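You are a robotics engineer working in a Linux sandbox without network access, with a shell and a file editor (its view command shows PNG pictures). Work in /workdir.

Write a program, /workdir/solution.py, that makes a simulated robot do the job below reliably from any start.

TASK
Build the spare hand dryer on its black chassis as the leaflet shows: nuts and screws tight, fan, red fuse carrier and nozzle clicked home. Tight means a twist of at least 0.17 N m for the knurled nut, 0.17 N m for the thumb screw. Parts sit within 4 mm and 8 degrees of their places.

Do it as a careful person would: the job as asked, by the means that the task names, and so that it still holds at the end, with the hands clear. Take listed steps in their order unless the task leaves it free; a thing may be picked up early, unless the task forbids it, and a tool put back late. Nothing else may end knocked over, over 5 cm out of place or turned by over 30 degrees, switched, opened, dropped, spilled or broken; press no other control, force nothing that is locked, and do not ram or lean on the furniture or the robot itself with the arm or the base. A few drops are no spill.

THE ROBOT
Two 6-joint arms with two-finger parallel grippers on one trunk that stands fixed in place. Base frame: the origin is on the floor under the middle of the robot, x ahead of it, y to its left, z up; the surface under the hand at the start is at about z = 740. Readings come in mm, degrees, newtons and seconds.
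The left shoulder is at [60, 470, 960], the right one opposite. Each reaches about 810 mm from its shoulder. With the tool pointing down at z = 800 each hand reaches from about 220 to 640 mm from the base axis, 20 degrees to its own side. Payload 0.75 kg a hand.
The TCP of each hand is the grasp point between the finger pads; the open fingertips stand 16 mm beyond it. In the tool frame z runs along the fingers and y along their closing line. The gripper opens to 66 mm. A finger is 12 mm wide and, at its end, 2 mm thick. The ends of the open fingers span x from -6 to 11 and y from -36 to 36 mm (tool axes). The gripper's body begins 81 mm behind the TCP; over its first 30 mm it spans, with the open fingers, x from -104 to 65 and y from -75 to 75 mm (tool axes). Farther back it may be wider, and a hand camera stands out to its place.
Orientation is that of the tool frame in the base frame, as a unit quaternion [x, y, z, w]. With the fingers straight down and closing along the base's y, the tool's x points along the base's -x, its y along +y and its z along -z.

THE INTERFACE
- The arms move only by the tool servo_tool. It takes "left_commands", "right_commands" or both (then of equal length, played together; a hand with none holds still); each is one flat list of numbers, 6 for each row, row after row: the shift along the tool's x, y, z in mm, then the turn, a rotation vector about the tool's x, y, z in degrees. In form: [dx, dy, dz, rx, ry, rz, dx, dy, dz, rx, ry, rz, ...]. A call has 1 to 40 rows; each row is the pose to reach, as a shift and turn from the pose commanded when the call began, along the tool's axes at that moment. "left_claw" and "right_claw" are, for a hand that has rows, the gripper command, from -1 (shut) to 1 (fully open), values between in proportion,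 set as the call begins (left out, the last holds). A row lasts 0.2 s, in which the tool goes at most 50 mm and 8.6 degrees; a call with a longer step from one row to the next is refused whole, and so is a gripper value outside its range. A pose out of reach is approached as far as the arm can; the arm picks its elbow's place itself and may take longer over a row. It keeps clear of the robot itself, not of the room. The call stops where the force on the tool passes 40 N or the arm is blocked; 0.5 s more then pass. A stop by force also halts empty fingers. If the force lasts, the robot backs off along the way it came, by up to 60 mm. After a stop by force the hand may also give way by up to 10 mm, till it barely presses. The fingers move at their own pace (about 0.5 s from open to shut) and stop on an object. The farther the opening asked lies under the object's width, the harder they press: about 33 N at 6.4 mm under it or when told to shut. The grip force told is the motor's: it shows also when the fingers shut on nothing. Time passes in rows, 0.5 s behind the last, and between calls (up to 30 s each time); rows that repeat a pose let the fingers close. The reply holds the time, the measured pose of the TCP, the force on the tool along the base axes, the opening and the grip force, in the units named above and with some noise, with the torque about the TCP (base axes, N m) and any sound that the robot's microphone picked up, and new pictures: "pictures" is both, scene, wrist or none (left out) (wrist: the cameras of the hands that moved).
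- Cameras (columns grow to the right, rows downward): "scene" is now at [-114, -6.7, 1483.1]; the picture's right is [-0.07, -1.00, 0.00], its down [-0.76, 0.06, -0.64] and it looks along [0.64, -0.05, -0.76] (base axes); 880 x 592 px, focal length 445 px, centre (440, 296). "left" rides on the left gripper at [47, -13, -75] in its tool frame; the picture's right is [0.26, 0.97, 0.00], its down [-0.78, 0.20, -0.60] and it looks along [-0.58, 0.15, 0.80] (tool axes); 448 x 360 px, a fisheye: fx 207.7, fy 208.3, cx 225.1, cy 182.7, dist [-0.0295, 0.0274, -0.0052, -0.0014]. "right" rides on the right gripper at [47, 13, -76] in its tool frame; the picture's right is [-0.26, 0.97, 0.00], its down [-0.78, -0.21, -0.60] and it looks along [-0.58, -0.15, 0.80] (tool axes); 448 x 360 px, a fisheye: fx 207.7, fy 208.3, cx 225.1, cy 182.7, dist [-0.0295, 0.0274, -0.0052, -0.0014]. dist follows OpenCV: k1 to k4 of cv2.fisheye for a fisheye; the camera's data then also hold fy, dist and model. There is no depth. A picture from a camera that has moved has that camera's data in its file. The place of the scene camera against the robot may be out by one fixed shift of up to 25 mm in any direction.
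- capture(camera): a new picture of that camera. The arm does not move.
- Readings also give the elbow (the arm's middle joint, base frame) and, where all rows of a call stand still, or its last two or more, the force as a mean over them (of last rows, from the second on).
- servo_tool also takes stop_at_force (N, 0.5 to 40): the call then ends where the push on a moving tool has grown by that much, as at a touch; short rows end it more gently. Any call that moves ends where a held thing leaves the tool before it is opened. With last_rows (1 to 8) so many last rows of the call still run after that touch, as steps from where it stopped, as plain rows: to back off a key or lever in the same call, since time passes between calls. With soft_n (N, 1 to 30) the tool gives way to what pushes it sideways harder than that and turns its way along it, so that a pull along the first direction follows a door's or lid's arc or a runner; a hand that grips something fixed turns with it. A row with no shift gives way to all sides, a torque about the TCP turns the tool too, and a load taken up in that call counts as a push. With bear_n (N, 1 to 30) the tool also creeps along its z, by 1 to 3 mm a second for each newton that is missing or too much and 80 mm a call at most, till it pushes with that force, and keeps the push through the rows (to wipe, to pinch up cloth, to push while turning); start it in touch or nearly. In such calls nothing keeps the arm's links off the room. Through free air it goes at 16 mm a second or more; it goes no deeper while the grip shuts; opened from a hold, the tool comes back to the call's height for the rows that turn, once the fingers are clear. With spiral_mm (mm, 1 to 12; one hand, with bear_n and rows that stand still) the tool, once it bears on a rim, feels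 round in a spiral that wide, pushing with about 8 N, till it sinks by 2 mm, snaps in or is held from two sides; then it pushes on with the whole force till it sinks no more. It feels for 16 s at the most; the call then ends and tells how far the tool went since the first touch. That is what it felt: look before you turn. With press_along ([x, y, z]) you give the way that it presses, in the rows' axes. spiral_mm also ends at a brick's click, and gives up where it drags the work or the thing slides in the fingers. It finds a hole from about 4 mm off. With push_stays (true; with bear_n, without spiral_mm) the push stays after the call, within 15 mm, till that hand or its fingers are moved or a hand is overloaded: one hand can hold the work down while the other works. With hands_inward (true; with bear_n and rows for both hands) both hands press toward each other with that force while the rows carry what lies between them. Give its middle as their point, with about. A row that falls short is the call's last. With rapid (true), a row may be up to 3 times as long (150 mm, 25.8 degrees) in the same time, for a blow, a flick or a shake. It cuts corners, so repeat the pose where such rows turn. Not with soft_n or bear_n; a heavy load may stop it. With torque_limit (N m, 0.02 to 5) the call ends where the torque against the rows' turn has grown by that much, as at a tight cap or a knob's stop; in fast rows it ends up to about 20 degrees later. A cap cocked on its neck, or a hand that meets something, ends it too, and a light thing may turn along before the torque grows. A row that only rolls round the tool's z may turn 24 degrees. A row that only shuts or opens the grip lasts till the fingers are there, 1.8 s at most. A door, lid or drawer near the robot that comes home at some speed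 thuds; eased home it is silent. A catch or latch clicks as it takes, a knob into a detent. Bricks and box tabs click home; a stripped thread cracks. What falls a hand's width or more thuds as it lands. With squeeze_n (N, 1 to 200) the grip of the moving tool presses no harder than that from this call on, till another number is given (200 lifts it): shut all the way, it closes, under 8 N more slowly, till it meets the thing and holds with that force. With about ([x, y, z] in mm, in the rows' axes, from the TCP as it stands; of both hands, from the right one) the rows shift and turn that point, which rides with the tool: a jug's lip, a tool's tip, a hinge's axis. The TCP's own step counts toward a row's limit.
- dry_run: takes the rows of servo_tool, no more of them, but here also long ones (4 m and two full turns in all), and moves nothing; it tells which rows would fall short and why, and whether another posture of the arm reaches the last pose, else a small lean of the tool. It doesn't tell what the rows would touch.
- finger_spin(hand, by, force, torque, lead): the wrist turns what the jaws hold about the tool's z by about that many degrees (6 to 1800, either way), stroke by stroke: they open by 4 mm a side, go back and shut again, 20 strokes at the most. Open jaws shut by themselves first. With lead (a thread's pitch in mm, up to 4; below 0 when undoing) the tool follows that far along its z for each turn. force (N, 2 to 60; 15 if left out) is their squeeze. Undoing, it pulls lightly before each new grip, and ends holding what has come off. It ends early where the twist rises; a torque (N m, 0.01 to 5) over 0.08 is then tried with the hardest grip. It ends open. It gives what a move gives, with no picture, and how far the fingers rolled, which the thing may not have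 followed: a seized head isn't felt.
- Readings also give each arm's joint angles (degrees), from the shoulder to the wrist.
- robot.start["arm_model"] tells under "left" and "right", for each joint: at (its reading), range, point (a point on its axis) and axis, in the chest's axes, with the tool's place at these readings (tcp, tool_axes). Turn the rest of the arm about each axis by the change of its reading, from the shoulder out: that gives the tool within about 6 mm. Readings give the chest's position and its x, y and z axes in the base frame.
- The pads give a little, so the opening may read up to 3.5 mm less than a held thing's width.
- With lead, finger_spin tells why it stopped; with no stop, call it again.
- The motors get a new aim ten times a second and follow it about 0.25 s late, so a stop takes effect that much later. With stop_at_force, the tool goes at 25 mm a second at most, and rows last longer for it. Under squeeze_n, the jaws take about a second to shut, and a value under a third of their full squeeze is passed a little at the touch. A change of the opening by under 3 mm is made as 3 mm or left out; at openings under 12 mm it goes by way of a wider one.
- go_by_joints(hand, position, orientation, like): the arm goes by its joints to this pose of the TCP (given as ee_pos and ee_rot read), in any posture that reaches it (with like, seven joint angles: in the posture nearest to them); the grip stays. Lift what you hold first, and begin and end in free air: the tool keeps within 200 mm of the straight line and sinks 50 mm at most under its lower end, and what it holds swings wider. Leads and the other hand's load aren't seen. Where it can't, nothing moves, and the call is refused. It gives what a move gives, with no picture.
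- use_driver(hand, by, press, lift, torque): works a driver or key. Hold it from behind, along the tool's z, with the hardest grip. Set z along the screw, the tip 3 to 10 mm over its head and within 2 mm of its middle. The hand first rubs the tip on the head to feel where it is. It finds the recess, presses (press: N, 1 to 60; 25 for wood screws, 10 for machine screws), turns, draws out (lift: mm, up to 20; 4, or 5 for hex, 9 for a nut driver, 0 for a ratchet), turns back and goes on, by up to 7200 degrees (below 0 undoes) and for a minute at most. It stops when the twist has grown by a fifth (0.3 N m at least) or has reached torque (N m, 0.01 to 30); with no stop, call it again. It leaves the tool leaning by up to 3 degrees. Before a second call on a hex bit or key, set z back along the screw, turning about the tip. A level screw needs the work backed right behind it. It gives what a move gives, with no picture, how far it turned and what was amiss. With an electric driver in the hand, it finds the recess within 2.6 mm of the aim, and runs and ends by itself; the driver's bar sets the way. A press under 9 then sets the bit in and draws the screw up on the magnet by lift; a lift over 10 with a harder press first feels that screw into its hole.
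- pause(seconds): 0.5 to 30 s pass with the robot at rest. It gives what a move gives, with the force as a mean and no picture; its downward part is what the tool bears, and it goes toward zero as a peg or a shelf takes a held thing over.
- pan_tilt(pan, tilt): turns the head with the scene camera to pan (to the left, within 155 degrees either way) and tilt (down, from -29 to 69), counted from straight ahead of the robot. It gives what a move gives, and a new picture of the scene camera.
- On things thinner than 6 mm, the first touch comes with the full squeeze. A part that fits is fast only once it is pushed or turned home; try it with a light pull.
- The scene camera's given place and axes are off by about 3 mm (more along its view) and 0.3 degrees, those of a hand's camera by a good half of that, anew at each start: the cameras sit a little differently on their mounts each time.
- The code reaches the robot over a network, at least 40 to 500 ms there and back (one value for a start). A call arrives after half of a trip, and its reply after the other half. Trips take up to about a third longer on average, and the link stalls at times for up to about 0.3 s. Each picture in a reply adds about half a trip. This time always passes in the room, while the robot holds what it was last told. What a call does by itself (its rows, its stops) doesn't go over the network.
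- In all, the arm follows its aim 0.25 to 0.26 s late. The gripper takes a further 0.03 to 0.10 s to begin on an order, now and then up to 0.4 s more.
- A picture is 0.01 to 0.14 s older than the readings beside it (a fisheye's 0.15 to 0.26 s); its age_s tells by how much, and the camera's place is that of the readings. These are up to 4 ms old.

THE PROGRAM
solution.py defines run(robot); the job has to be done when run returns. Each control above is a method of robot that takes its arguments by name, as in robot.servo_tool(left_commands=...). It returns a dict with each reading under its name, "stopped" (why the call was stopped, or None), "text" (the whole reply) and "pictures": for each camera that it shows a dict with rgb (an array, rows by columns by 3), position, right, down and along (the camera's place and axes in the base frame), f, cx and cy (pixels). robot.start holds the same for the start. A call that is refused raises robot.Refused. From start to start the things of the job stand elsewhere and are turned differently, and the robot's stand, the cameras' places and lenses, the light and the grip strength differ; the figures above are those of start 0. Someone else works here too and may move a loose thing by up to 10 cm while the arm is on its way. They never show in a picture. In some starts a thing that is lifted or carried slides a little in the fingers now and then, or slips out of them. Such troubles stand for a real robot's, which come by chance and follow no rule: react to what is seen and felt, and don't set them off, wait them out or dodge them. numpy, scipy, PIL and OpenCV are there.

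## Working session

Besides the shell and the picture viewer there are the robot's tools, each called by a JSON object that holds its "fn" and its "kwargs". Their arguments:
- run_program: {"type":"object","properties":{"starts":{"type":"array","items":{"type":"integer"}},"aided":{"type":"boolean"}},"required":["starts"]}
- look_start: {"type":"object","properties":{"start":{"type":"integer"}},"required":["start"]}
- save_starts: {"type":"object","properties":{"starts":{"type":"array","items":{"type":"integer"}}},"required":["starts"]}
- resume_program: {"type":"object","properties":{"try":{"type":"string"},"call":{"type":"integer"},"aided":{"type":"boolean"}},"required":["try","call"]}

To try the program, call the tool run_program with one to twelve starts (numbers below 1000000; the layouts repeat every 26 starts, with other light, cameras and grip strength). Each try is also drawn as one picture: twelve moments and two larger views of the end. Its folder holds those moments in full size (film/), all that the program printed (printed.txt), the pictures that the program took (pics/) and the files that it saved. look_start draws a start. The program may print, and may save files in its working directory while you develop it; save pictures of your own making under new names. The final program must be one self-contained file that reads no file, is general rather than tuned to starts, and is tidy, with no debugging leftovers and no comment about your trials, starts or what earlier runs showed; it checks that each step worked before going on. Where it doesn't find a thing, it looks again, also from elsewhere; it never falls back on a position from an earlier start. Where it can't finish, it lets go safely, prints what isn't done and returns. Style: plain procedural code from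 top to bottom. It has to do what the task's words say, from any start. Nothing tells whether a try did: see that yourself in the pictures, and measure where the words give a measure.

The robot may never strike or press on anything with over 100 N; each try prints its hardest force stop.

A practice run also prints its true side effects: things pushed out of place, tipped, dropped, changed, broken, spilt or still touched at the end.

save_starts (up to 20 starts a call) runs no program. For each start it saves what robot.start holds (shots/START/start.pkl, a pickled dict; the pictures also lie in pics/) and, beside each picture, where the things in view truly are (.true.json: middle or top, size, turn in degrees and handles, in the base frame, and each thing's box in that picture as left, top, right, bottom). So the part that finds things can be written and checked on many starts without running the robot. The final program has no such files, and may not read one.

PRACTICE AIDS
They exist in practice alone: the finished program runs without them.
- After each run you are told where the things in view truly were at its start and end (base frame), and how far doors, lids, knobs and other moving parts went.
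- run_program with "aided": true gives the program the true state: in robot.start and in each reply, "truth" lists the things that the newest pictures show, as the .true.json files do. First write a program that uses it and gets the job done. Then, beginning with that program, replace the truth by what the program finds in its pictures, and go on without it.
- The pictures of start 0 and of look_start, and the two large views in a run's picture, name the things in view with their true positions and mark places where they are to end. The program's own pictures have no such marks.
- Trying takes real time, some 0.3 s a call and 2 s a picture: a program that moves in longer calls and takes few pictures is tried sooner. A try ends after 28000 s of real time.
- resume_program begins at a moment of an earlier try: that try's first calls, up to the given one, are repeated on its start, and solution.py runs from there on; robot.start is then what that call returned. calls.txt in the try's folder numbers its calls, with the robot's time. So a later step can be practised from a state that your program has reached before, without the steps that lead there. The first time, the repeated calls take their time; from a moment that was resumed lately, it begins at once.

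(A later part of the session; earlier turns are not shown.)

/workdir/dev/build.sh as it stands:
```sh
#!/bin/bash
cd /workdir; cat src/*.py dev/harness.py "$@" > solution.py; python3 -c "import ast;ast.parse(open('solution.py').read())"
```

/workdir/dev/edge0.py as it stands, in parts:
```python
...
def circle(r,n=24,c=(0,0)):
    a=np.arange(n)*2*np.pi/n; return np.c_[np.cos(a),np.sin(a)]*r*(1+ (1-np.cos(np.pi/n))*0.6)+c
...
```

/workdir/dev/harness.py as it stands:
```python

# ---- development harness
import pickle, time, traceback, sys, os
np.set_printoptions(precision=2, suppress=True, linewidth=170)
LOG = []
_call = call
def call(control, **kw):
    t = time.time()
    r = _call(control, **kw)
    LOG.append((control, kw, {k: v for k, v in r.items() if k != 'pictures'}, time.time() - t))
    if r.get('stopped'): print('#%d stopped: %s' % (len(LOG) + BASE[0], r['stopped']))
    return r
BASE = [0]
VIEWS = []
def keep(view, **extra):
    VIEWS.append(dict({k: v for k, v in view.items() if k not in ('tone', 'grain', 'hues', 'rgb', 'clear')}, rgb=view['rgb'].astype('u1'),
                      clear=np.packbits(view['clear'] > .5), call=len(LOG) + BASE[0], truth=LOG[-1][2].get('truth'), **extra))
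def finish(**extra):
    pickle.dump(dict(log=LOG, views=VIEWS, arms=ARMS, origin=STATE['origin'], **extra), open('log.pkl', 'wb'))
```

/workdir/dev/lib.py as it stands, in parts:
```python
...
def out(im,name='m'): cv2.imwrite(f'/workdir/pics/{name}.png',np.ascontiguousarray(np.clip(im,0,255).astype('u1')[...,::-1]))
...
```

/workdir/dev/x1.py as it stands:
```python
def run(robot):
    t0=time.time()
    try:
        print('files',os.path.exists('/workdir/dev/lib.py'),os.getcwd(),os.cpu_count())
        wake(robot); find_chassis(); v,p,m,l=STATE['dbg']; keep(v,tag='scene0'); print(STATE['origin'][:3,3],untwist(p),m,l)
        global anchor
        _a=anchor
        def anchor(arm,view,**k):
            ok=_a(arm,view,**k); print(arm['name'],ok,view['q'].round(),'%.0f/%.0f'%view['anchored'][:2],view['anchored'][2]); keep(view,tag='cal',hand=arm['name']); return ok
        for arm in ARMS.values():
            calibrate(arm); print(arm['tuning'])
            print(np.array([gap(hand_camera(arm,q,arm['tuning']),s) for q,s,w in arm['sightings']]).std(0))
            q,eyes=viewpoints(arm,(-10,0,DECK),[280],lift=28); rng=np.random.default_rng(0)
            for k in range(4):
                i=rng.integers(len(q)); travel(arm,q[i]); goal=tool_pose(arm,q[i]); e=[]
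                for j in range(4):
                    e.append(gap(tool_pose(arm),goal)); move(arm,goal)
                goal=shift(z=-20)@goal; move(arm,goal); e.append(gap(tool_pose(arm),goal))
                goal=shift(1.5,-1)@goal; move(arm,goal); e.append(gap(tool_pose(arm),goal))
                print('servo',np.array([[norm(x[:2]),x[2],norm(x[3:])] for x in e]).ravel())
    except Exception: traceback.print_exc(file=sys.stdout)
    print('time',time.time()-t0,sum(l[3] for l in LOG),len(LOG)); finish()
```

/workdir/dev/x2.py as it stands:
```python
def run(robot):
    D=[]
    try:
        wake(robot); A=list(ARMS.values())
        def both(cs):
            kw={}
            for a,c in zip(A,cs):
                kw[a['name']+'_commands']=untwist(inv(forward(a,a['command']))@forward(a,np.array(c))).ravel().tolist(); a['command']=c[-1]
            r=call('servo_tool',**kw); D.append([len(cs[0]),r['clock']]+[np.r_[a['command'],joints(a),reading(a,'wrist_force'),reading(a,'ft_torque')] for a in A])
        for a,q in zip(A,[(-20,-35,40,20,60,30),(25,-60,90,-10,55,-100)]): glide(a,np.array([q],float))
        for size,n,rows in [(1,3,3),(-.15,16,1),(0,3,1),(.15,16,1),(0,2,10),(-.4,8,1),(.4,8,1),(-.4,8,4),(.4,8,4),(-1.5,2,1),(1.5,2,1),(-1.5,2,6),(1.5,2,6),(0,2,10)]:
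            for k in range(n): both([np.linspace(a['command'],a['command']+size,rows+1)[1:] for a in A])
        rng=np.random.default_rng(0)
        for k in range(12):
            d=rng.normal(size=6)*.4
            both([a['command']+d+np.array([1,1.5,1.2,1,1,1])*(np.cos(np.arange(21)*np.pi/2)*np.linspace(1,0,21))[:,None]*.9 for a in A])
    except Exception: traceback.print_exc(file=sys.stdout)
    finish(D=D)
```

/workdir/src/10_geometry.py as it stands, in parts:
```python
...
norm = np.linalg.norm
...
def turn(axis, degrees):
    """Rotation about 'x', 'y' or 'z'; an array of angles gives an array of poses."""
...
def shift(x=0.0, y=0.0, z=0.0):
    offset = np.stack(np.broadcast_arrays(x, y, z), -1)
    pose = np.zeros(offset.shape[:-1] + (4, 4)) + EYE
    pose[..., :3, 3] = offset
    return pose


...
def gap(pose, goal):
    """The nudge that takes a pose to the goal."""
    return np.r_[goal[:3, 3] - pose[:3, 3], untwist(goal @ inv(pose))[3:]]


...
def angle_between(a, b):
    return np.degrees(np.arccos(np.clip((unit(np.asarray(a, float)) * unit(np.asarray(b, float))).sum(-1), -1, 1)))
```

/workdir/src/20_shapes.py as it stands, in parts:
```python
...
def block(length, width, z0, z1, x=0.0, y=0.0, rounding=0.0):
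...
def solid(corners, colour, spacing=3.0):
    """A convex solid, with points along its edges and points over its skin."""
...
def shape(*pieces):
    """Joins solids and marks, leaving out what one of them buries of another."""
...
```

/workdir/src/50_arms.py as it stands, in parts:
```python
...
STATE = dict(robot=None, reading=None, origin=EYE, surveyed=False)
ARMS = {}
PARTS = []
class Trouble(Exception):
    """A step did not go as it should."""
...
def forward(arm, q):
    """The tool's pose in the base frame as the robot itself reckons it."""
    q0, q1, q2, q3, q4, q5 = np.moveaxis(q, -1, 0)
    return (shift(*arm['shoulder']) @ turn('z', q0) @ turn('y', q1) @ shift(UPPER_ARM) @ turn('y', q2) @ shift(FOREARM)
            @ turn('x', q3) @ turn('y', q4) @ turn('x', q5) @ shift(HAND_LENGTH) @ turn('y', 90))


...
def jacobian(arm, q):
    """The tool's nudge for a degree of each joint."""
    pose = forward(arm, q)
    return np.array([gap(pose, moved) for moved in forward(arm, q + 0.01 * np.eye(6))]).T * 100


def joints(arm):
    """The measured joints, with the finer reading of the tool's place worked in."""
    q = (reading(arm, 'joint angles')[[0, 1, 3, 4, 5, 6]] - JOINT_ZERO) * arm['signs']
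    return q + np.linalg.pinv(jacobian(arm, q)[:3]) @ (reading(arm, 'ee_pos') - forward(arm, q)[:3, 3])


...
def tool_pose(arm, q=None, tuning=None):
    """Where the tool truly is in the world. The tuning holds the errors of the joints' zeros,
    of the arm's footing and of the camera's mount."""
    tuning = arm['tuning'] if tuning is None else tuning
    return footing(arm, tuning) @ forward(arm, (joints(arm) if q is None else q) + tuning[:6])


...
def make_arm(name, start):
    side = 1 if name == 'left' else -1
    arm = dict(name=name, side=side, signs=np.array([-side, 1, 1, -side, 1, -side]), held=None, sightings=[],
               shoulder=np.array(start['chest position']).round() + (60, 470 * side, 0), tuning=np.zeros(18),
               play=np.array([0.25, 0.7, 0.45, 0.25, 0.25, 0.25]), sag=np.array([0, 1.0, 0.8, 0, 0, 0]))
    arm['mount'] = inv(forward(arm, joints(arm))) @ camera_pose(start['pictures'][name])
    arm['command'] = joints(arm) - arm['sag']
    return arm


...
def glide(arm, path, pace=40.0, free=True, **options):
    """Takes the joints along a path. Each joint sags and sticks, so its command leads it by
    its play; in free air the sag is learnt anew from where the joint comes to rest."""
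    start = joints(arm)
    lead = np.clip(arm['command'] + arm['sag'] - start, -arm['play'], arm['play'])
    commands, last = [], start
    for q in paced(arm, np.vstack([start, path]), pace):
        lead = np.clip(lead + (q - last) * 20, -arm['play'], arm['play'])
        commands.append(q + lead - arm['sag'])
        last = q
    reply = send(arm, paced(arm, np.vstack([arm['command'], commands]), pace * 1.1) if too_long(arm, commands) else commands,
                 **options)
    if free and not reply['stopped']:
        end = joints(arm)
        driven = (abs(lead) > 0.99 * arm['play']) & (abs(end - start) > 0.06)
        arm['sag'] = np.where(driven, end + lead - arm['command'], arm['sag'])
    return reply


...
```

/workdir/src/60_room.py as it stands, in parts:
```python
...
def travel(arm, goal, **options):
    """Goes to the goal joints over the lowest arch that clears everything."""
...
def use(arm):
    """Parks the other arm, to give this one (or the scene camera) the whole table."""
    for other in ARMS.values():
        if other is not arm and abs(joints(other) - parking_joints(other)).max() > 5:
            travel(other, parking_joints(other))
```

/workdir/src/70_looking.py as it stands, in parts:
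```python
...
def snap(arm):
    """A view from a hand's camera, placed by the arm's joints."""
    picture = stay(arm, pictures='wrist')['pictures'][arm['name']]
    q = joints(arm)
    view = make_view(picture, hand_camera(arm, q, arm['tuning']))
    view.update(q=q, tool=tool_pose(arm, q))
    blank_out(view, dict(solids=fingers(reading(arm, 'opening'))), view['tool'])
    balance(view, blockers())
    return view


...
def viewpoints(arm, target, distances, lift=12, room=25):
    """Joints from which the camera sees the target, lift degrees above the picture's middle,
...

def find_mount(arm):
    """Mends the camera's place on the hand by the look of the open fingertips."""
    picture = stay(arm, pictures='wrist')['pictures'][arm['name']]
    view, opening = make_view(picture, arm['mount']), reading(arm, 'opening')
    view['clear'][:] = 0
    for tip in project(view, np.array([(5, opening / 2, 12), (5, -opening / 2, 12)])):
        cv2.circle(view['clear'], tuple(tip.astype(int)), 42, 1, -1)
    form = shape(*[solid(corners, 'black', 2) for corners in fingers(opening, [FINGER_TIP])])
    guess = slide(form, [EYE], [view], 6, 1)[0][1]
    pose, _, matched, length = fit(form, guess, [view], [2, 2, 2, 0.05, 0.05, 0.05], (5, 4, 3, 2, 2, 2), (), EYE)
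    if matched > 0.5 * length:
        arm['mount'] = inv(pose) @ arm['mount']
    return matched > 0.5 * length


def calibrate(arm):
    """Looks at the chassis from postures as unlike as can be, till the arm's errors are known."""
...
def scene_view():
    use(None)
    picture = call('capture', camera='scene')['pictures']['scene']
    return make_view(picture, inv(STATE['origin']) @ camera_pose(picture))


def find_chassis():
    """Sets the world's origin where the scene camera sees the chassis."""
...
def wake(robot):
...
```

{"fn": "run_program", "kwargs": {"starts": [0,19]}}

```text
start 0: the program ran to its end; ended at 192 s after 100 calls; force stops 0; side effects: none; picture: runs/011_start0/film.png
truly, at the start (base frame, mm): motor middle [508.0, 186.0, 774.0], turned -6.0 degrees; dryer cover middle [547.0, -397.0, 802.0], turned -13.0 degrees; heater cassette middle [395.0, 118.0, 777.0], turned -90.0 degrees; sensor board middle [463.0, 356.0, 746.0], turned 15.0 degrees; air filter middle [317.0, 250.0, 777.0], turned -29.0 degrees; capacitor middle [500.0, 246.0, 775.0], turned -152.0 degrees; motor mount middle [328.0, -167.0, 755.0], turned -133.0 degrees; motor mount middle [337.0, 8.0, 755.0], turned 116.0 degrees; fan wheel middle [575.0, 94.0, 758.0], turned 167.0 degrees; fuse carrier middle [646.0, 109.0, 756.0], turned 141.0 degrees; nozzle middle [360.0, -375.0, 762.0], turned -90.0 degrees; knurled nut middle [627.0, 201.0, 756.0], turned -52.0 degrees; thumb screw middle [348.0, -59.0, 760.0], turned -27.0 degrees; knurled nut middle [497.0, 47.0, 756.0], turned -100.0 degrees; thumb screw middle [360.0, -283.0, 764.0], turned 90.0 degrees; grey work board middle [485.0, -70.0, 751.0], turned -90.0 degrees
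truly, at the end (base frame, mm): motor middle [508.0, 186.0, 774.0], turned -6.0 degrees; dryer cover middle [552.0, -395.0, 802.0], turned -15.0 degrees; heater cassette middle [395.0, 118.0, 777.0], turned -90.0 degrees; sensor board middle [463.0, 356.0, 746.0], turned 15.0 degrees; air filter middle [317.0, 250.0, 777.0], turned -29.0 degrees; capacitor middle [500.0, 246.0, 775.0], turned -152.0 degrees; motor mount middle [328.0, -167.0, 755.0], turned -133.0 degrees; motor mount middle [337.0, 8.0, 755.0], turned 116.0 degrees; fan wheel middle [575.0, 94.0, 758.0], turned 166.0 degrees; fuse carrier middle [646.0, 109.0, 756.0], turned 141.0 degrees; nozzle middle [360.0, -375.0, 762.0], turned -90.0 degrees; knurled nut middle [627.0, 201.0, 756.0], turned -53.0 degrees; thumb screw middle [348.0, -59.0, 760.0], turned -27.0 degrees; knurled nut middle [497.0, 47.0, 756.0], turned -101.0 degrees; thumb screw middle [360.0, -283.0, 764.0], turned 90.0 degrees; grey work board middle [485.0, -70.0, 751.0], turned -90.0 degrees

start 19: the program ran to its end; ended at 179 s after 100 calls; force stops 1, the hardest at 40 N; side effects: dryer cover is still touched; picture: runs/011_start19/film.png
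truly, at the start (base frame, mm): motor middle [673.0, 311.0, 774.0], turned 168.0 degrees; dryer cover middle [562.0, -198.0, 802.0], turned -8.0 degrees; heater cassette middle [556.0, 409.0, 777.0], turned -165.0 degrees; sensor board middle [700.0, 206.0, 776.0], turned -73.0 degrees; air filter middle [544.0, 348.0, 777.0], turned 55.0 degrees; capacitor middle [448.0, 240.0, 775.0], turned 106.0 degrees; motor mount middle [539.0, 249.0, 755.0], turned -82.0 degrees; motor mount middle [407.0, 68.0, 755.0], turned 170.0 degrees; fan wheel middle [632.0, 194.0, 758.0], turned -35.0 degrees; fuse carrier middle [403.0, -88.0, 756.0], turned 107.0 degrees; nozzle middle [410.0, -275.0, 762.0], turned -90.0 degrees; knurled nut middle [384.0, 244.0, 756.0], turned 135.0 degrees; thumb screw middle [357.0, 197.0, 751.0], turned -58.0 degrees; knurled nut middle [412.0, 396.0, 756.0], turned -38.0 degrees; thumb screw middle [410.0, -183.0, 764.0], turned 90.0 degrees; grey work board middle [535.0, 30.0, 751.0], turned -90.0 degrees
truly, at the end (base frame, mm): motor middle [673.0, 312.0, 774.0], turned 168.0 degrees; dryer cover middle [557.0, -199.0, 802.0], turned -9.0 degrees; heater cassette middle [556.0, 410.0, 777.0], turned -165.0 degrees; sensor board middle [700.0, 207.0, 776.0], turned -73.0 degrees; air filter middle [544.0, 349.0, 777.0], turned 55.0 degrees; capacitor middle [448.0, 241.0, 775.0], turned 106.0 degrees; motor mount middle [539.0, 250.0, 755.0], turned -82.0 degrees; motor mount middle [406.0, 69.0, 755.0], turned 170.0 degrees; fan wheel middle [632.0, 195.0, 758.0], turned -35.0 degrees; fuse carrier middle [402.0, -87.0, 756.0], turned 107.0 degrees; nozzle middle [409.0, -274.0, 762.0], turned -90.0 degrees; knurled nut middle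 [384.0, 245.0, 756.0], turned 135.0 degrees; thumb screw middle [357.0, 197.0, 751.0], turned -58.0 degrees; knurled nut middle [412.0, 397.0, 756.0], turned -38.0 degrees; thumb screw middle [409.0, -182.0, 764.0], turned 90.0 degrees; dryer chassis middle [569.0, 31.0, 795.0], turned -90.0 degrees
#98 stopped: stopped in row 3 (right hand): the force on the tool passed its limit at 40 N (the readings are from after the stop); the commanded pose is now the measured one
```

```bash
cd /workdir; cat > /tmp/a.py <<'E'
exec(open('/workdir/dev/lib.py').read())
D0=pickle.load(open('runs/011_start0/log.pkl','rb'))['D'];D1=pickle.load(open('runs/011_start19/log.pkl','rb'))['D']
im=np.full((1200,1800,3),255,'u1')
for k,D in enumerate((D0,D1)):
    X=np.array([d[2] for d in D]); e=X[:,6:12]-X[:,:6]
    for j in range(6):
        y0=100+200*j; m=np.median(e[:,j]); cv2.putText(im,'%.2f'%m,(k*900,y0-70),0,.6,(0,0,0))
        for g in (-.5,0,.5): cv2.line(im,(k*900,int(y0-g*110)),(k*900+890,int(y0-g*110)),(200,200,200))
        for i in range(len(X)):
            dc=X[i,j]-X[i-1,j]
            cv2.circle(im,(k*900+10+i*9,int(y0-(e[i,j]-m)*110)),3,(255,0,0) if dc>1e-6 else (0,0,255) if dc<-1e-6 else (0,160,0),-1)
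out(im)
E
python3 /tmp/a.py
```

```text
(no output)
```

View /workdir/pics/m.png

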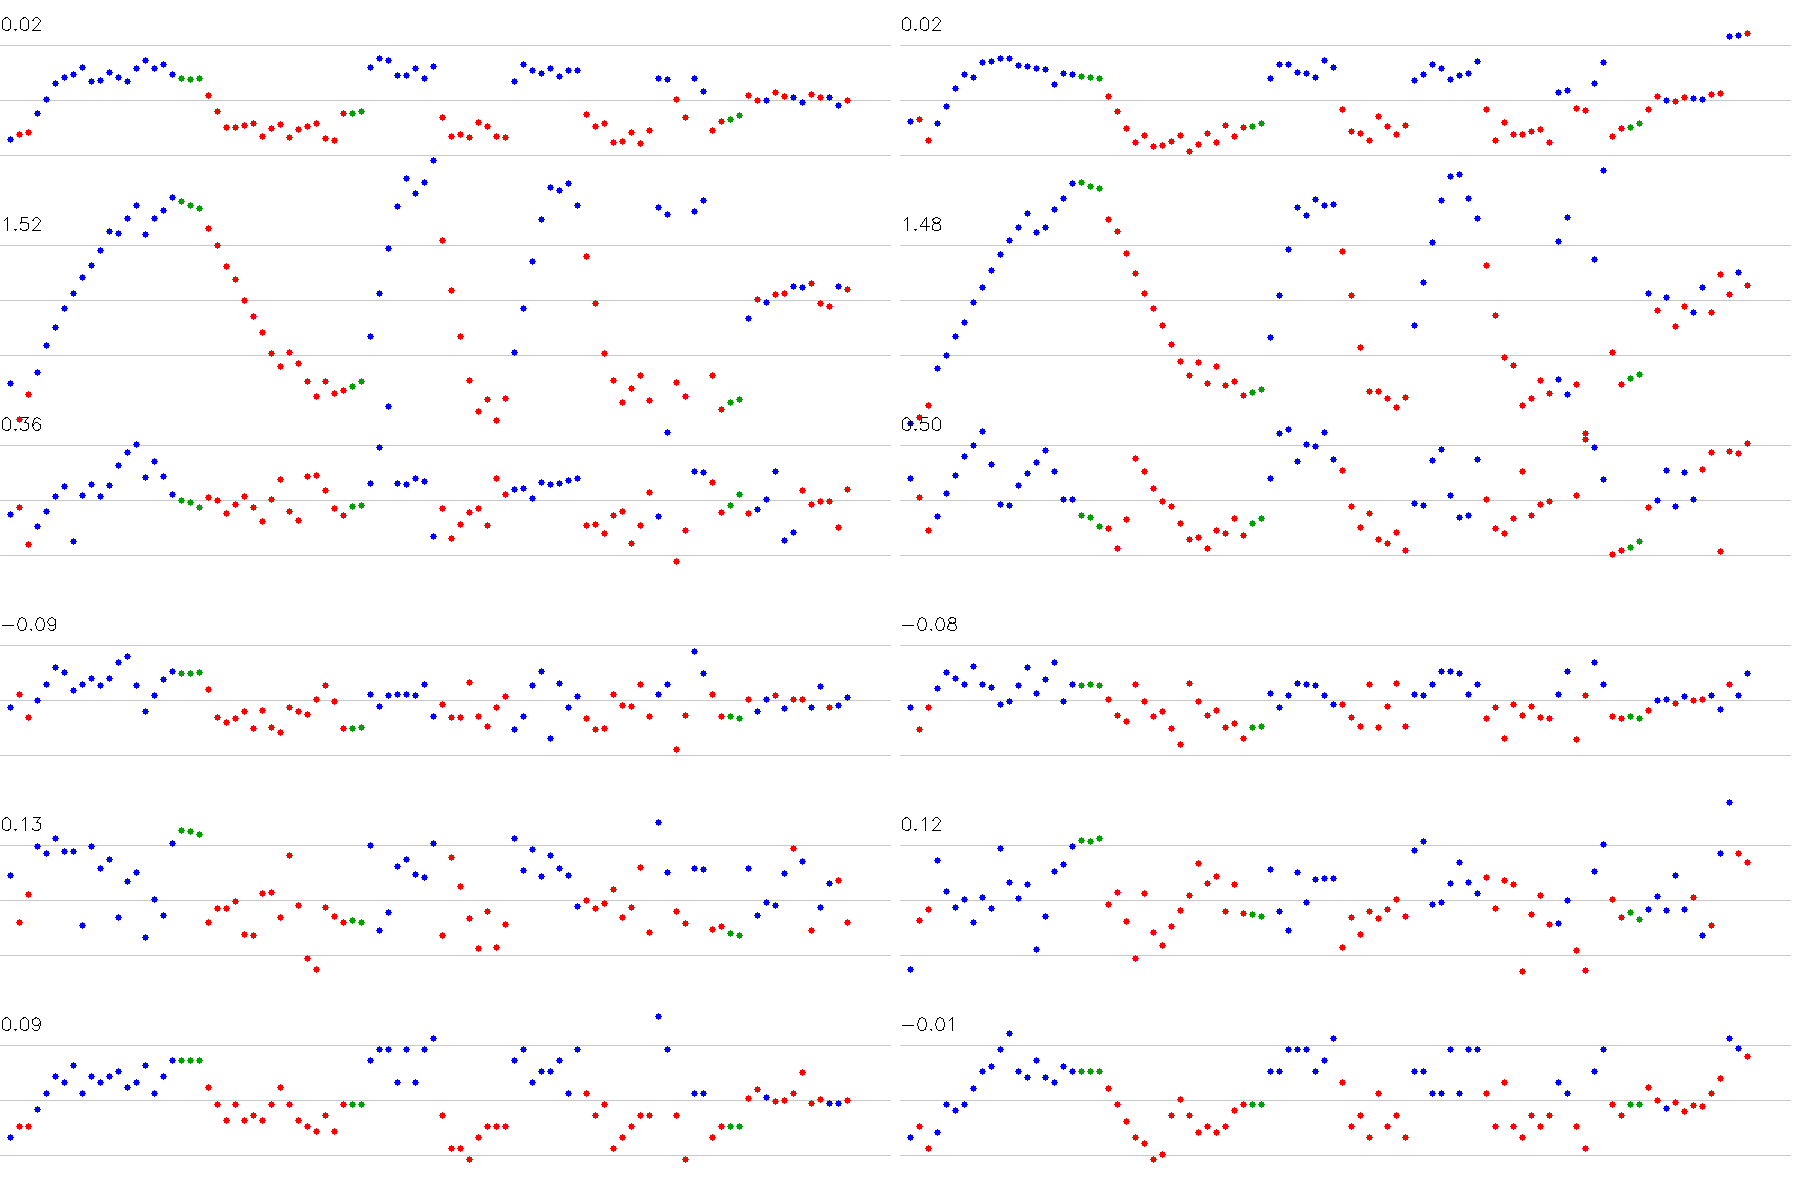

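```bash
cd /workdir; cat > /tmp/a.py <<'E'
exec(open('/workdir/dev/lib.py').read())
for run in ('011_start0','011_start19'):
    L=pickle.load(open(f'runs/{run}/log.pkl','rb')); a=L['arms']['left']
    X=np.array([d[2] for d in L['D']])[:90]; e=X[:,6:12]-X[:,:6]
    tau=[]
    for x in X:
        J=jacobian(a,x[6:12]); J[:3]*=180/np.pi/1000; tau.append(J.T@x[12:18])
    tau=np.array(tau); R=[]
    for j in range(6):
        A=np.c_[tau[:,j],np.ones(len(X)),X[:,j]-X[:,j].mean()]; c=np.linalg.lstsq(A,e[:,j],rcond=None)[0]; R.append(e[:,j]-A@c)
        print(j,'deg/Nm %.2f'%c[0],'res %.2f'%R[-1].std(),'tau pct',np.percentile(tau[:,j],[3,15,50,85,97]))
    R=np.array(R).T; print(np.corrcoef(R.T)[[1,2,4]][:,[1,2,4]]); print('cart',(R@jacobian(a,X[0,6:12]).T).std(0))
    P=forward(a,X[:,6:12]); C=forward(a,X[:,:6]); G=np.array([gap(c,p) for c,p in zip(C,P)])
    print(G[12:22].T); print(tau[12:22].T)
E
python3 /tmp/a.py
```

```text
0 deg/Nm 0.10 res 0.22 tau pct [-1.32 -0.73 -0.16  0.56  1.13]
1 deg/Nm 0.26 res 0.34 tau pct [-2.25 -1.8   0.23  2.6   3.27]
2 deg/Nm 0.02 res 0.22 tau pct [-3.36 -2.13 -0.28  1.9   3.27]
3 deg/Nm 0.40 res 0.16 tau pct [-0.3  -0.2  -0.01  0.13  0.29]
4 deg/Nm 0.15 res 0.23 tau pct [-2.78 -1.84 -0.19  1.32  2.41]
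5 deg/Nm 1.54 res 0.16 tau pct [-0.2  -0.15  0.    0.17  0.2 ]
[[ 1.    0.14  0.39]
 [ 0.14  1.   -0.25]
 [ 0.39 -0.25  1.  ]]
cart [0.58 2.87 4.26 0.25 0.48 0.26]
[[ -3.6   -5.04  -5.56  -2.36  -3.94  -2.7   -4.14  -4.34  -4.24  -3.94]
 [  4.48   4.94   5.7    4.46   4.83   5.18   5.24   4.94   4.84   4.84]
 [-27.27 -29.81 -32.06 -26.93 -29.71 -29.4  -30.4  -29.8  -29.3  -28.7 ]
 [  1.25   1.43   1.3    0.78   1.02   1.16   1.52   1.51   1.5    1.47]
 [  2.63   3.1    3.44   2.49   2.97   2.76   3.29   3.31   3.25   3.16]
 [ -0.13   0.08   0.22  -0.02   0.23   0.07   0.07   0.08   0.07   0.07]]
[[-0.61 -0.29  0.1   0.11  0.11 -0.63  0.8   0.33  0.16  0.47]
 [-0.02  2.73  3.22  0.96  0.77  0.66  3.    3.28  3.1   2.24]
 [-3.27  1.16  1.79 -1.64 -1.11 -2.7   1.71  1.88  1.82  1.03]
 [ 0.38 -0.1  -0.1   0.27  0.12  0.24  0.11 -0.04 -0.06  0.1 ]
 [-3.07 -0.15  0.24 -2.01 -1.33 -2.83  0.22  0.25  0.27 -0.09]
 [ 0.18  0.19  0.18  0.1   0.09  0.09  0.2   0.17  0.17  0.15]]
0 deg/Nm 0.21 res 0.21 tau pct [-1.37 -0.81 -0.15  0.39  0.79]
1 deg/Nm 0.23 res 0.31 tau pct [-2.39 -2.    0.12  2.98  3.6 ]
2 deg/Nm 0.04 res 0.31 tau pct [-4.18 -2.24 -0.28  2.11  3.23]
3 deg/Nm 0.14 res 0.16 tau pct [-0.36 -0.18 -0.04  0.11  0.28]
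4 deg/Nm 0.12 res 0.21 tau pct [-3.62 -1.99 -0.25  0.79  2.22]
5 deg/Nm 1.76 res 0.15 tau pct [-0.18 -0.14 -0.03  0.14  0.16]
[[ 1.    0.13  0.32]
 [ 0.13  1.   -0.47]
 [ 0.32 -0.47  1.  ]]
cart [0.68 2.82 4.19 0.26 0.44 0.24]
[[ -3.75  -4.37  -2.98  -4.06  -4.73  -4.07  -4.39  -4.09  -3.99  -3.79]
 [  5.4    6.06   4.32   5.18   4.54   4.5    5.06   4.76   4.66   4.46]
 [-27.58 -29.73 -28.08 -29.55 -30.53 -30.52 -32.13 -31.33 -30.83 -30.13]
 [  1.07   1.33   0.96   1.17   1.44   1.15   1.38   1.35   1.34   1.31]
 [  2.78   3.05   2.56   2.9    3.16   3.21   3.42   3.34   3.28   3.21]
 [  0.16   0.22  -0.11   0.1    0.13   0.17   0.24   0.24   0.23   0.23]]
[[-0.42 -0.95 -0.83  0.14  0.01 -0.35  0.64  0.39  0.3   0.16]
 [ 0.1   1.54 -0.55  2.39  3.07  2.32  4.23  3.47  3.04  2.96]
 [-2.66 -1.36 -4.1   0.75  2.26  0.    2.57  2.16  2.07  1.65]
 [ 0.27  0.01  0.44 -0.02 -0.16 -0.18 -0.14 -0.1  -0.08 -0.09]
 [-2.53 -2.05 -3.63 -0.39  0.66 -1.03  0.49  0.44  0.57  0.17]
 [ 0.12  0.15  0.14  0.14  0.17  0.02  0.11  0.15  0.15  0.16]]
```

```bash
cd /workdir; python3 - <<'E'
s=open('dev/x2.py').read()
i=s.index("        for a,q in zip(A,[(-20"); j=s.index("    except Exception")
s=s[:i]+'''        for a,q in zip(A,[(-20,-38,40,20,60,30),(25,-68,80,-10,55,-100)]): glide(a,np.array([q],float))
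        for a in A: a['command']=a['command'].copy()
        both([a['command']+np.array([1,1.5,1.2,1,1,1])*(np.cos(np.arange(21)*np.pi/2)*np.linspace(1,0,21))[:,None]*.9 for a in A])
        for k in range(8): both([[a['command']+.01*(-1)**k] for a in A])
        for j in (0,1,2,4):
            for size,n in [(.25,9),(-.25,9)]:
                for k in range(n): both([[a['command']+size*np.eye(6)[j]] for a in A])
'''+s[j:]
open('dev/x2.py','w').write(s)
E
dev/build.sh dev/x2.py
cat > /tmp/a.py <<'E'
exec(open('/workdir/dev/lib.py').read())
D=pickle.load(open(sorted(glob.glob('runs/*/log.pkl'))[-1],'rb'))['D']
im=np.full((1200,1800,3),255,'u1')
for k in (0,1):
    X=np.array([d[2+k] for d in D]); e=X[:,6:12]-X[:,:6]
    for j in range(6):
        y0=100+200*j; m=np.median(e[:,j]); cv2.putText(im,'%.2f'%m,(k*900,y0-70),0,.6,(0,0,0))
        for g in (-.5,0,.5): cv2.line(im,(k*900,int(y0-g*110)),(k*900+890,int(y0-g*110)),(200,200,200))
        for i in range(len(X)):
            dc=X[i,j]-X[i-1,j]
            cv2.circle(im,(k*900+10+i*10,int(y0-(e[i,j]-m)*110)),3,(255,0,0) if dc>1e-6 else (0,0,255) if dc<-1e-6 else (0,160,0),-1)
out(cv2.resize(im,None,fx=.7,fy=.7,interpolation=cv2.INTER_AREA))
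E
```

```text
(no output)
```

{"fn": "run_program", "kwargs": {"starts": [0]}}

```text
start 0: the program ran to its end; ended at 110 s after 87 calls; force stops 0; side effects: none; picture: runs/012_start0/film.png
truly, at the start (base frame, mm): motor middle [508.0, 186.0, 774.0], turned -6.0 degrees; dryer cover middle [547.0, -397.0, 802.0], turned -13.0 degrees; heater cassette middle [395.0, 118.0, 777.0], turned -90.0 degrees; sensor board middle [463.0, 356.0, 746.0], turned 15.0 degrees; air filter middle [317.0, 250.0, 777.0], turned -29.0 degrees; capacitor middle [500.0, 246.0, 775.0], turned -152.0 degrees; motor mount middle [328.0, -167.0, 755.0], turned -133.0 degrees; motor mount middle [337.0, 8.0, 755.0], turned 116.0 degrees; fan wheel middle [575.0, 94.0, 758.0], turned 167.0 degrees; fuse carrier middle [646.0, 109.0, 756.0], turned 141.0 degrees; nozzle middle [360.0, -375.0, 762.0], turned -90.0 degrees; knurled nut middle [627.0, 201.0, 756.0], turned -52.0 degrees; thumb screw middle [348.0, -59.0, 760.0], turned -27.0 degrees; knurled nut middle [497.0, 47.0, 756.0], turned -100.0 degrees; thumb screw middle [360.0, -283.0, 764.0], turned 90.0 degrees; grey work board middle [485.0, -70.0, 751.0], turned -90.0 degrees
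truly, at the end (base frame, mm): motor middle [508.0, 186.0, 774.0], turned -6.0 degrees; dryer cover middle [547.0, -397.0, 802.0], turned -13.0 degrees; heater cassette middle [395.0, 118.0, 777.0], turned -90.0 degrees; sensor board middle [463.0, 356.0, 746.0], turned 15.0 degrees; air filter middle [317.0, 250.0, 777.0], turned -29.0 degrees; capacitor middle [500.0, 246.0, 775.0], turned -152.0 degrees; motor mount middle [328.0, -167.0, 755.0], turned -133.0 degrees; motor mount middle [337.0, 8.0, 755.0], turned 116.0 degrees; fan wheel middle [575.0, 94.0, 758.0], turned 167.0 degrees; fuse carrier middle [646.0, 109.0, 756.0], turned 141.0 degrees; nozzle middle [360.0, -375.0, 762.0], turned -90.0 degrees; knurled nut middle [627.0, 201.0, 756.0], turned -52.0 degrees; thumb screw middle [348.0, -59.0, 760.0], turned -27.0 degrees; knurled nut middle [497.0, 47.0, 756.0], turned -100.0 degrees; thumb screw middle [360.0, -283.0, 764.0], turned 90.0 degrees; dryer chassis middle [520.0, -70.0, 795.0], turned -90.0 degrees
```

```bash
cd /workdir; python3 /tmp/a.py
```

```text
(no output)
```

View /workdir/pics/m.png

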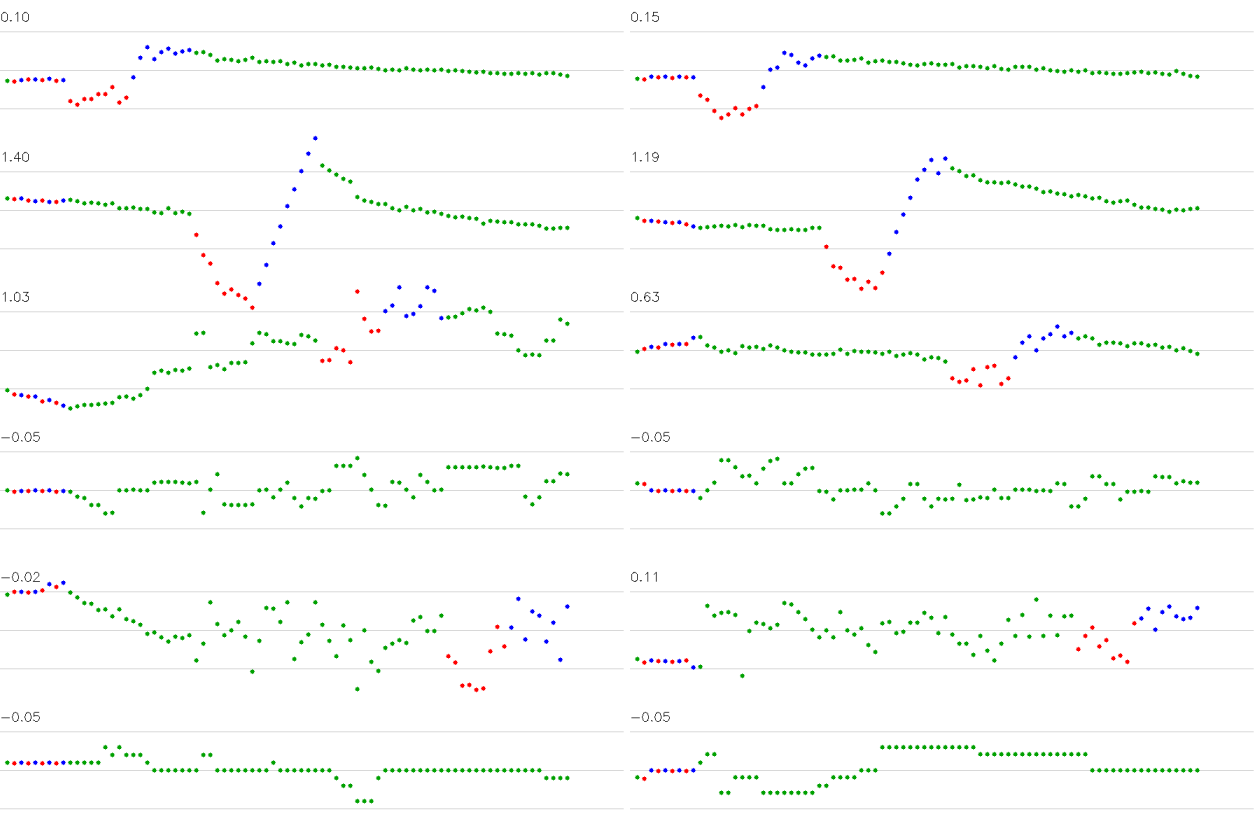

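```bash
cd /workdir; python3 - <<'E'
s=open('dev/x2.py').read()
i=s.index("        for k in range(8): both([[a['command']+.01"); j=s.index("    except Exception")
s=s[:i]+'''        for k in range(2): both([[a['command']+np.array([.5,1,0,0,0,0])] for a in A])
        for rows,size in [(2,.3),(5,.3),(10,.3),(20,.3),(30,.3)]:
            for k in range(10): both([np.linspace(a['command'],a['command']+size*np.array([.5,.25,0,0,0,0]),rows+1)[1:] for a in A])
'''+s[j:]
open('dev/x2.py','w').write(s)
E
dev/build.sh dev/x2.py
```

```text
(no output)
```

{"fn": "run_program", "kwargs": {"starts": [0]}}

```text
start 0: the program ran to its end; ended at 203 s after 59 calls; force stops 0; side effects: none; picture: runs/013_start0/film.png
truly, at the start (base frame, mm): motor middle [508.0, 186.0, 774.0], turned -6.0 degrees; dryer cover middle [547.0, -397.0, 802.0], turned -13.0 degrees; heater cassette middle [395.0, 118.0, 777.0], turned -90.0 degrees; sensor board middle [463.0, 356.0, 746.0], turned 15.0 degrees; air filter middle [317.0, 250.0, 777.0], turned -29.0 degrees; capacitor middle [500.0, 246.0, 775.0], turned -152.0 degrees; motor mount middle [328.0, -167.0, 755.0], turned -133.0 degrees; motor mount middle [337.0, 8.0, 755.0], turned 116.0 degrees; fan wheel middle [575.0, 94.0, 758.0], turned 167.0 degrees; fuse carrier middle [646.0, 109.0, 756.0], turned 141.0 degrees; nozzle middle [360.0, -375.0, 762.0], turned -90.0 degrees; knurled nut middle [627.0, 201.0, 756.0], turned -52.0 degrees; thumb screw middle [348.0, -59.0, 760.0], turned -27.0 degrees; knurled nut middle [497.0, 47.0, 756.0], turned -100.0 degrees; thumb screw middle [360.0, -283.0, 764.0], turned 90.0 degrees; grey work board middle [485.0, -70.0, 751.0], turned -90.0 degrees
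truly, at the end (base frame, mm): motor middle [508.0, 186.0, 774.0], turned -6.0 degrees; dryer cover middle [547.0, -397.0, 802.0], turned -13.0 degrees; heater cassette middle [395.0, 118.0, 777.0], turned -90.0 degrees; sensor board middle [463.0, 356.0, 746.0], turned 15.0 degrees; air filter middle [317.0, 250.0, 777.0], turned -29.0 degrees; capacitor middle [500.0, 246.0, 775.0], turned -152.0 degrees; motor mount middle [328.0, -167.0, 755.0], turned -133.0 degrees; motor mount middle [337.0, 8.0, 755.0], turned 116.0 degrees; fan wheel middle [575.0, 94.0, 758.0], turned 167.0 degrees; fuse carrier middle [646.0, 109.0, 756.0], turned 141.0 degrees; nozzle middle [360.0, -375.0, 762.0], turned -90.0 degrees; knurled nut middle [627.0, 201.0, 756.0], turned -52.0 degrees; thumb screw middle [348.0, -59.0, 760.0], turned -27.0 degrees; knurled nut middle [497.0, 47.0, 756.0], turned -100.0 degrees; thumb screw middle [360.0, -283.0, 764.0], turned 90.0 degrees; dryer chassis middle [520.0, -70.0, 795.0], turned -90.0 degrees
```

```bash
cd /workdir; python3 /tmp/a.py
```

```text
(no output)
```

View /workdir/pics/m.png

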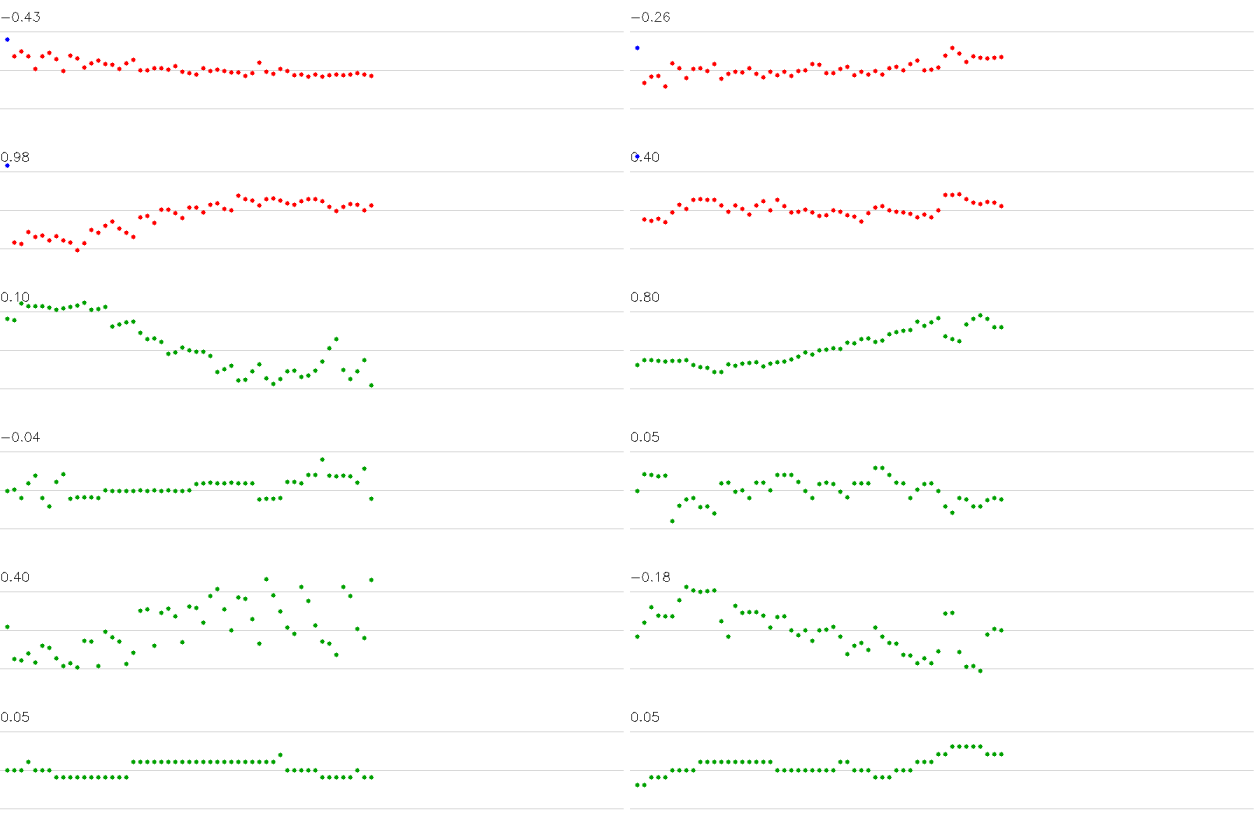

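```bash
cd /workdir; python3 - <<'E'
s=open('src/50_arms.py').read()
s=s.replace("play=np.array([0.25, 0.7, 0.45, 0.25, 0.25, 0.25])","play=np.array([0.25, 0.72, 0.25, 0.1, 0.12, 0.2])")
s=s.replace("""            arm['command'] = joints(arm) - arm['sag']
            break""","""            arm['command'] = joints(arm) - arm['sag']
            break""")
s=s.replace("""        arm['sag'] = np.where(driven, end + lead - arm['command'], arm['sag'])""","""        trust = np.clip(abs(end - start).max() / 8, 0.5, 1)
        arm['sag'] = arm['sag'] + driven * trust * (end + lead - arm['command'] - arm['sag'])""")
open('src/50_arms.py','w').write(s)
s=open('src/70_looking.py').read()
s=s.replace('''def find_mount(arm):''','''def look(target, distance, others=(), steep=0.6, lift=12, arms=None):
    """A view of the target by the hand that has one most easily, from above and from another
    side than the other views."""
    best = None
    for arm in arms or ARMS.values():
        q, eyes = viewpoints(arm, target, distance * np.array([1, 1.25, 1.6]), lift, 18)
        costs = (steep * angle_between(eyes - target, (0, 0, 1)) + 60 * norm(eyes - target, axis=1) / distance
                 + 0.06 * abs(q - joints(arm)).sum(1))
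        for view in others:
            costs += 1.5 * np.maximum(45 - angle_between(eyes - target, view['pose'][:3, 3] - target), 0)
        if len(q) and (best is None or costs.min() < best[0]):
            best = costs.min(), arm, q[costs.argmin()]
    if best is None:
        raise Trouble('no hand can see the place')
    _, arm, q = best
    use(arm)
    travel(arm, q)
    return snap(arm)


def find_mount(arm):''')
s=s.replace("view.update(q=q, tool=tool_pose(arm, q))","view.update(hand=arm['name'], q=q, tool=tool_pose(arm, q))")
open('src/70_looking.py','w').write(s)
E
cat > dev/x3.py <<'E'
def run(robot):
    try:
        wake(robot); find_chassis(); TR={}
        v=scene_view(); keep(v,tag='scene'); truth=LOG[-1][2]['truth']
        global anchor
        _a=anchor
        def anchor(arm,view,**k):
            ok=_a(arm,view,**k); keep(view,tag='cal'); return ok
        for arm in ARMS.values(): calibrate(arm)
        for x,y in [(-130,-180),(-130,-330),(60,-330),(60,-180),(60,170),(60,300),(60,420),(-130,420),(-130,300),(-130,170)]:
            keep(look(np.array([x,y,10.]),240,steep=1.5,lift=20),tag='survey')
        for l in LOG: 
            for t in l[2].get('truth') or []:
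                TR={k:u for k,u in TR.items() if not(k[0]==t['name'] and (norm(np.subtract(k[1],t['centre']))<8 or t['name'] not in('motor mount','knurled nut','thumb screw')))}
                TR[t['name'],tuple(t['centre'])]=t
        O=np.array([t['centre'] for t in TR.values() if t['name']=='grey work board'][0])+(35,0,-2)
        todo=[t for t in TR.values() if t['name'] not in('grey work board','dryer chassis')]
        for t in todo:
            a,b,c=t['size']
            if t['tilt']: a=b=max(a,b,c)
            PARTS.append(dict(kind=dict(form=shape(solid(block(a,b,-9,t['foot_top_z'][1]-749),'x',50))),pose=shift(*(np.array(t['centre'])-O)[:2])@turn('z',t['yaw'])))
        STATE['surveyed']=True
        for t in sorted(todo,key=lambda t:-t['centre'][1]):
            c=np.array(t['centre'])-O; vs=[]; big=max(t['size'])
            for k in range(3):
                vs.append(look(c,115+big*.75,vs,steep=.6 if k==0 else .1,lift=12+big/15)); keep(vs[-1],tag='close',thing=t,O=O)
    except Exception: traceback.print_exc(file=sys.stdout)
    finish(O=O)
E
dev/build.sh dev/x3.py
```

```text
(no output)
```

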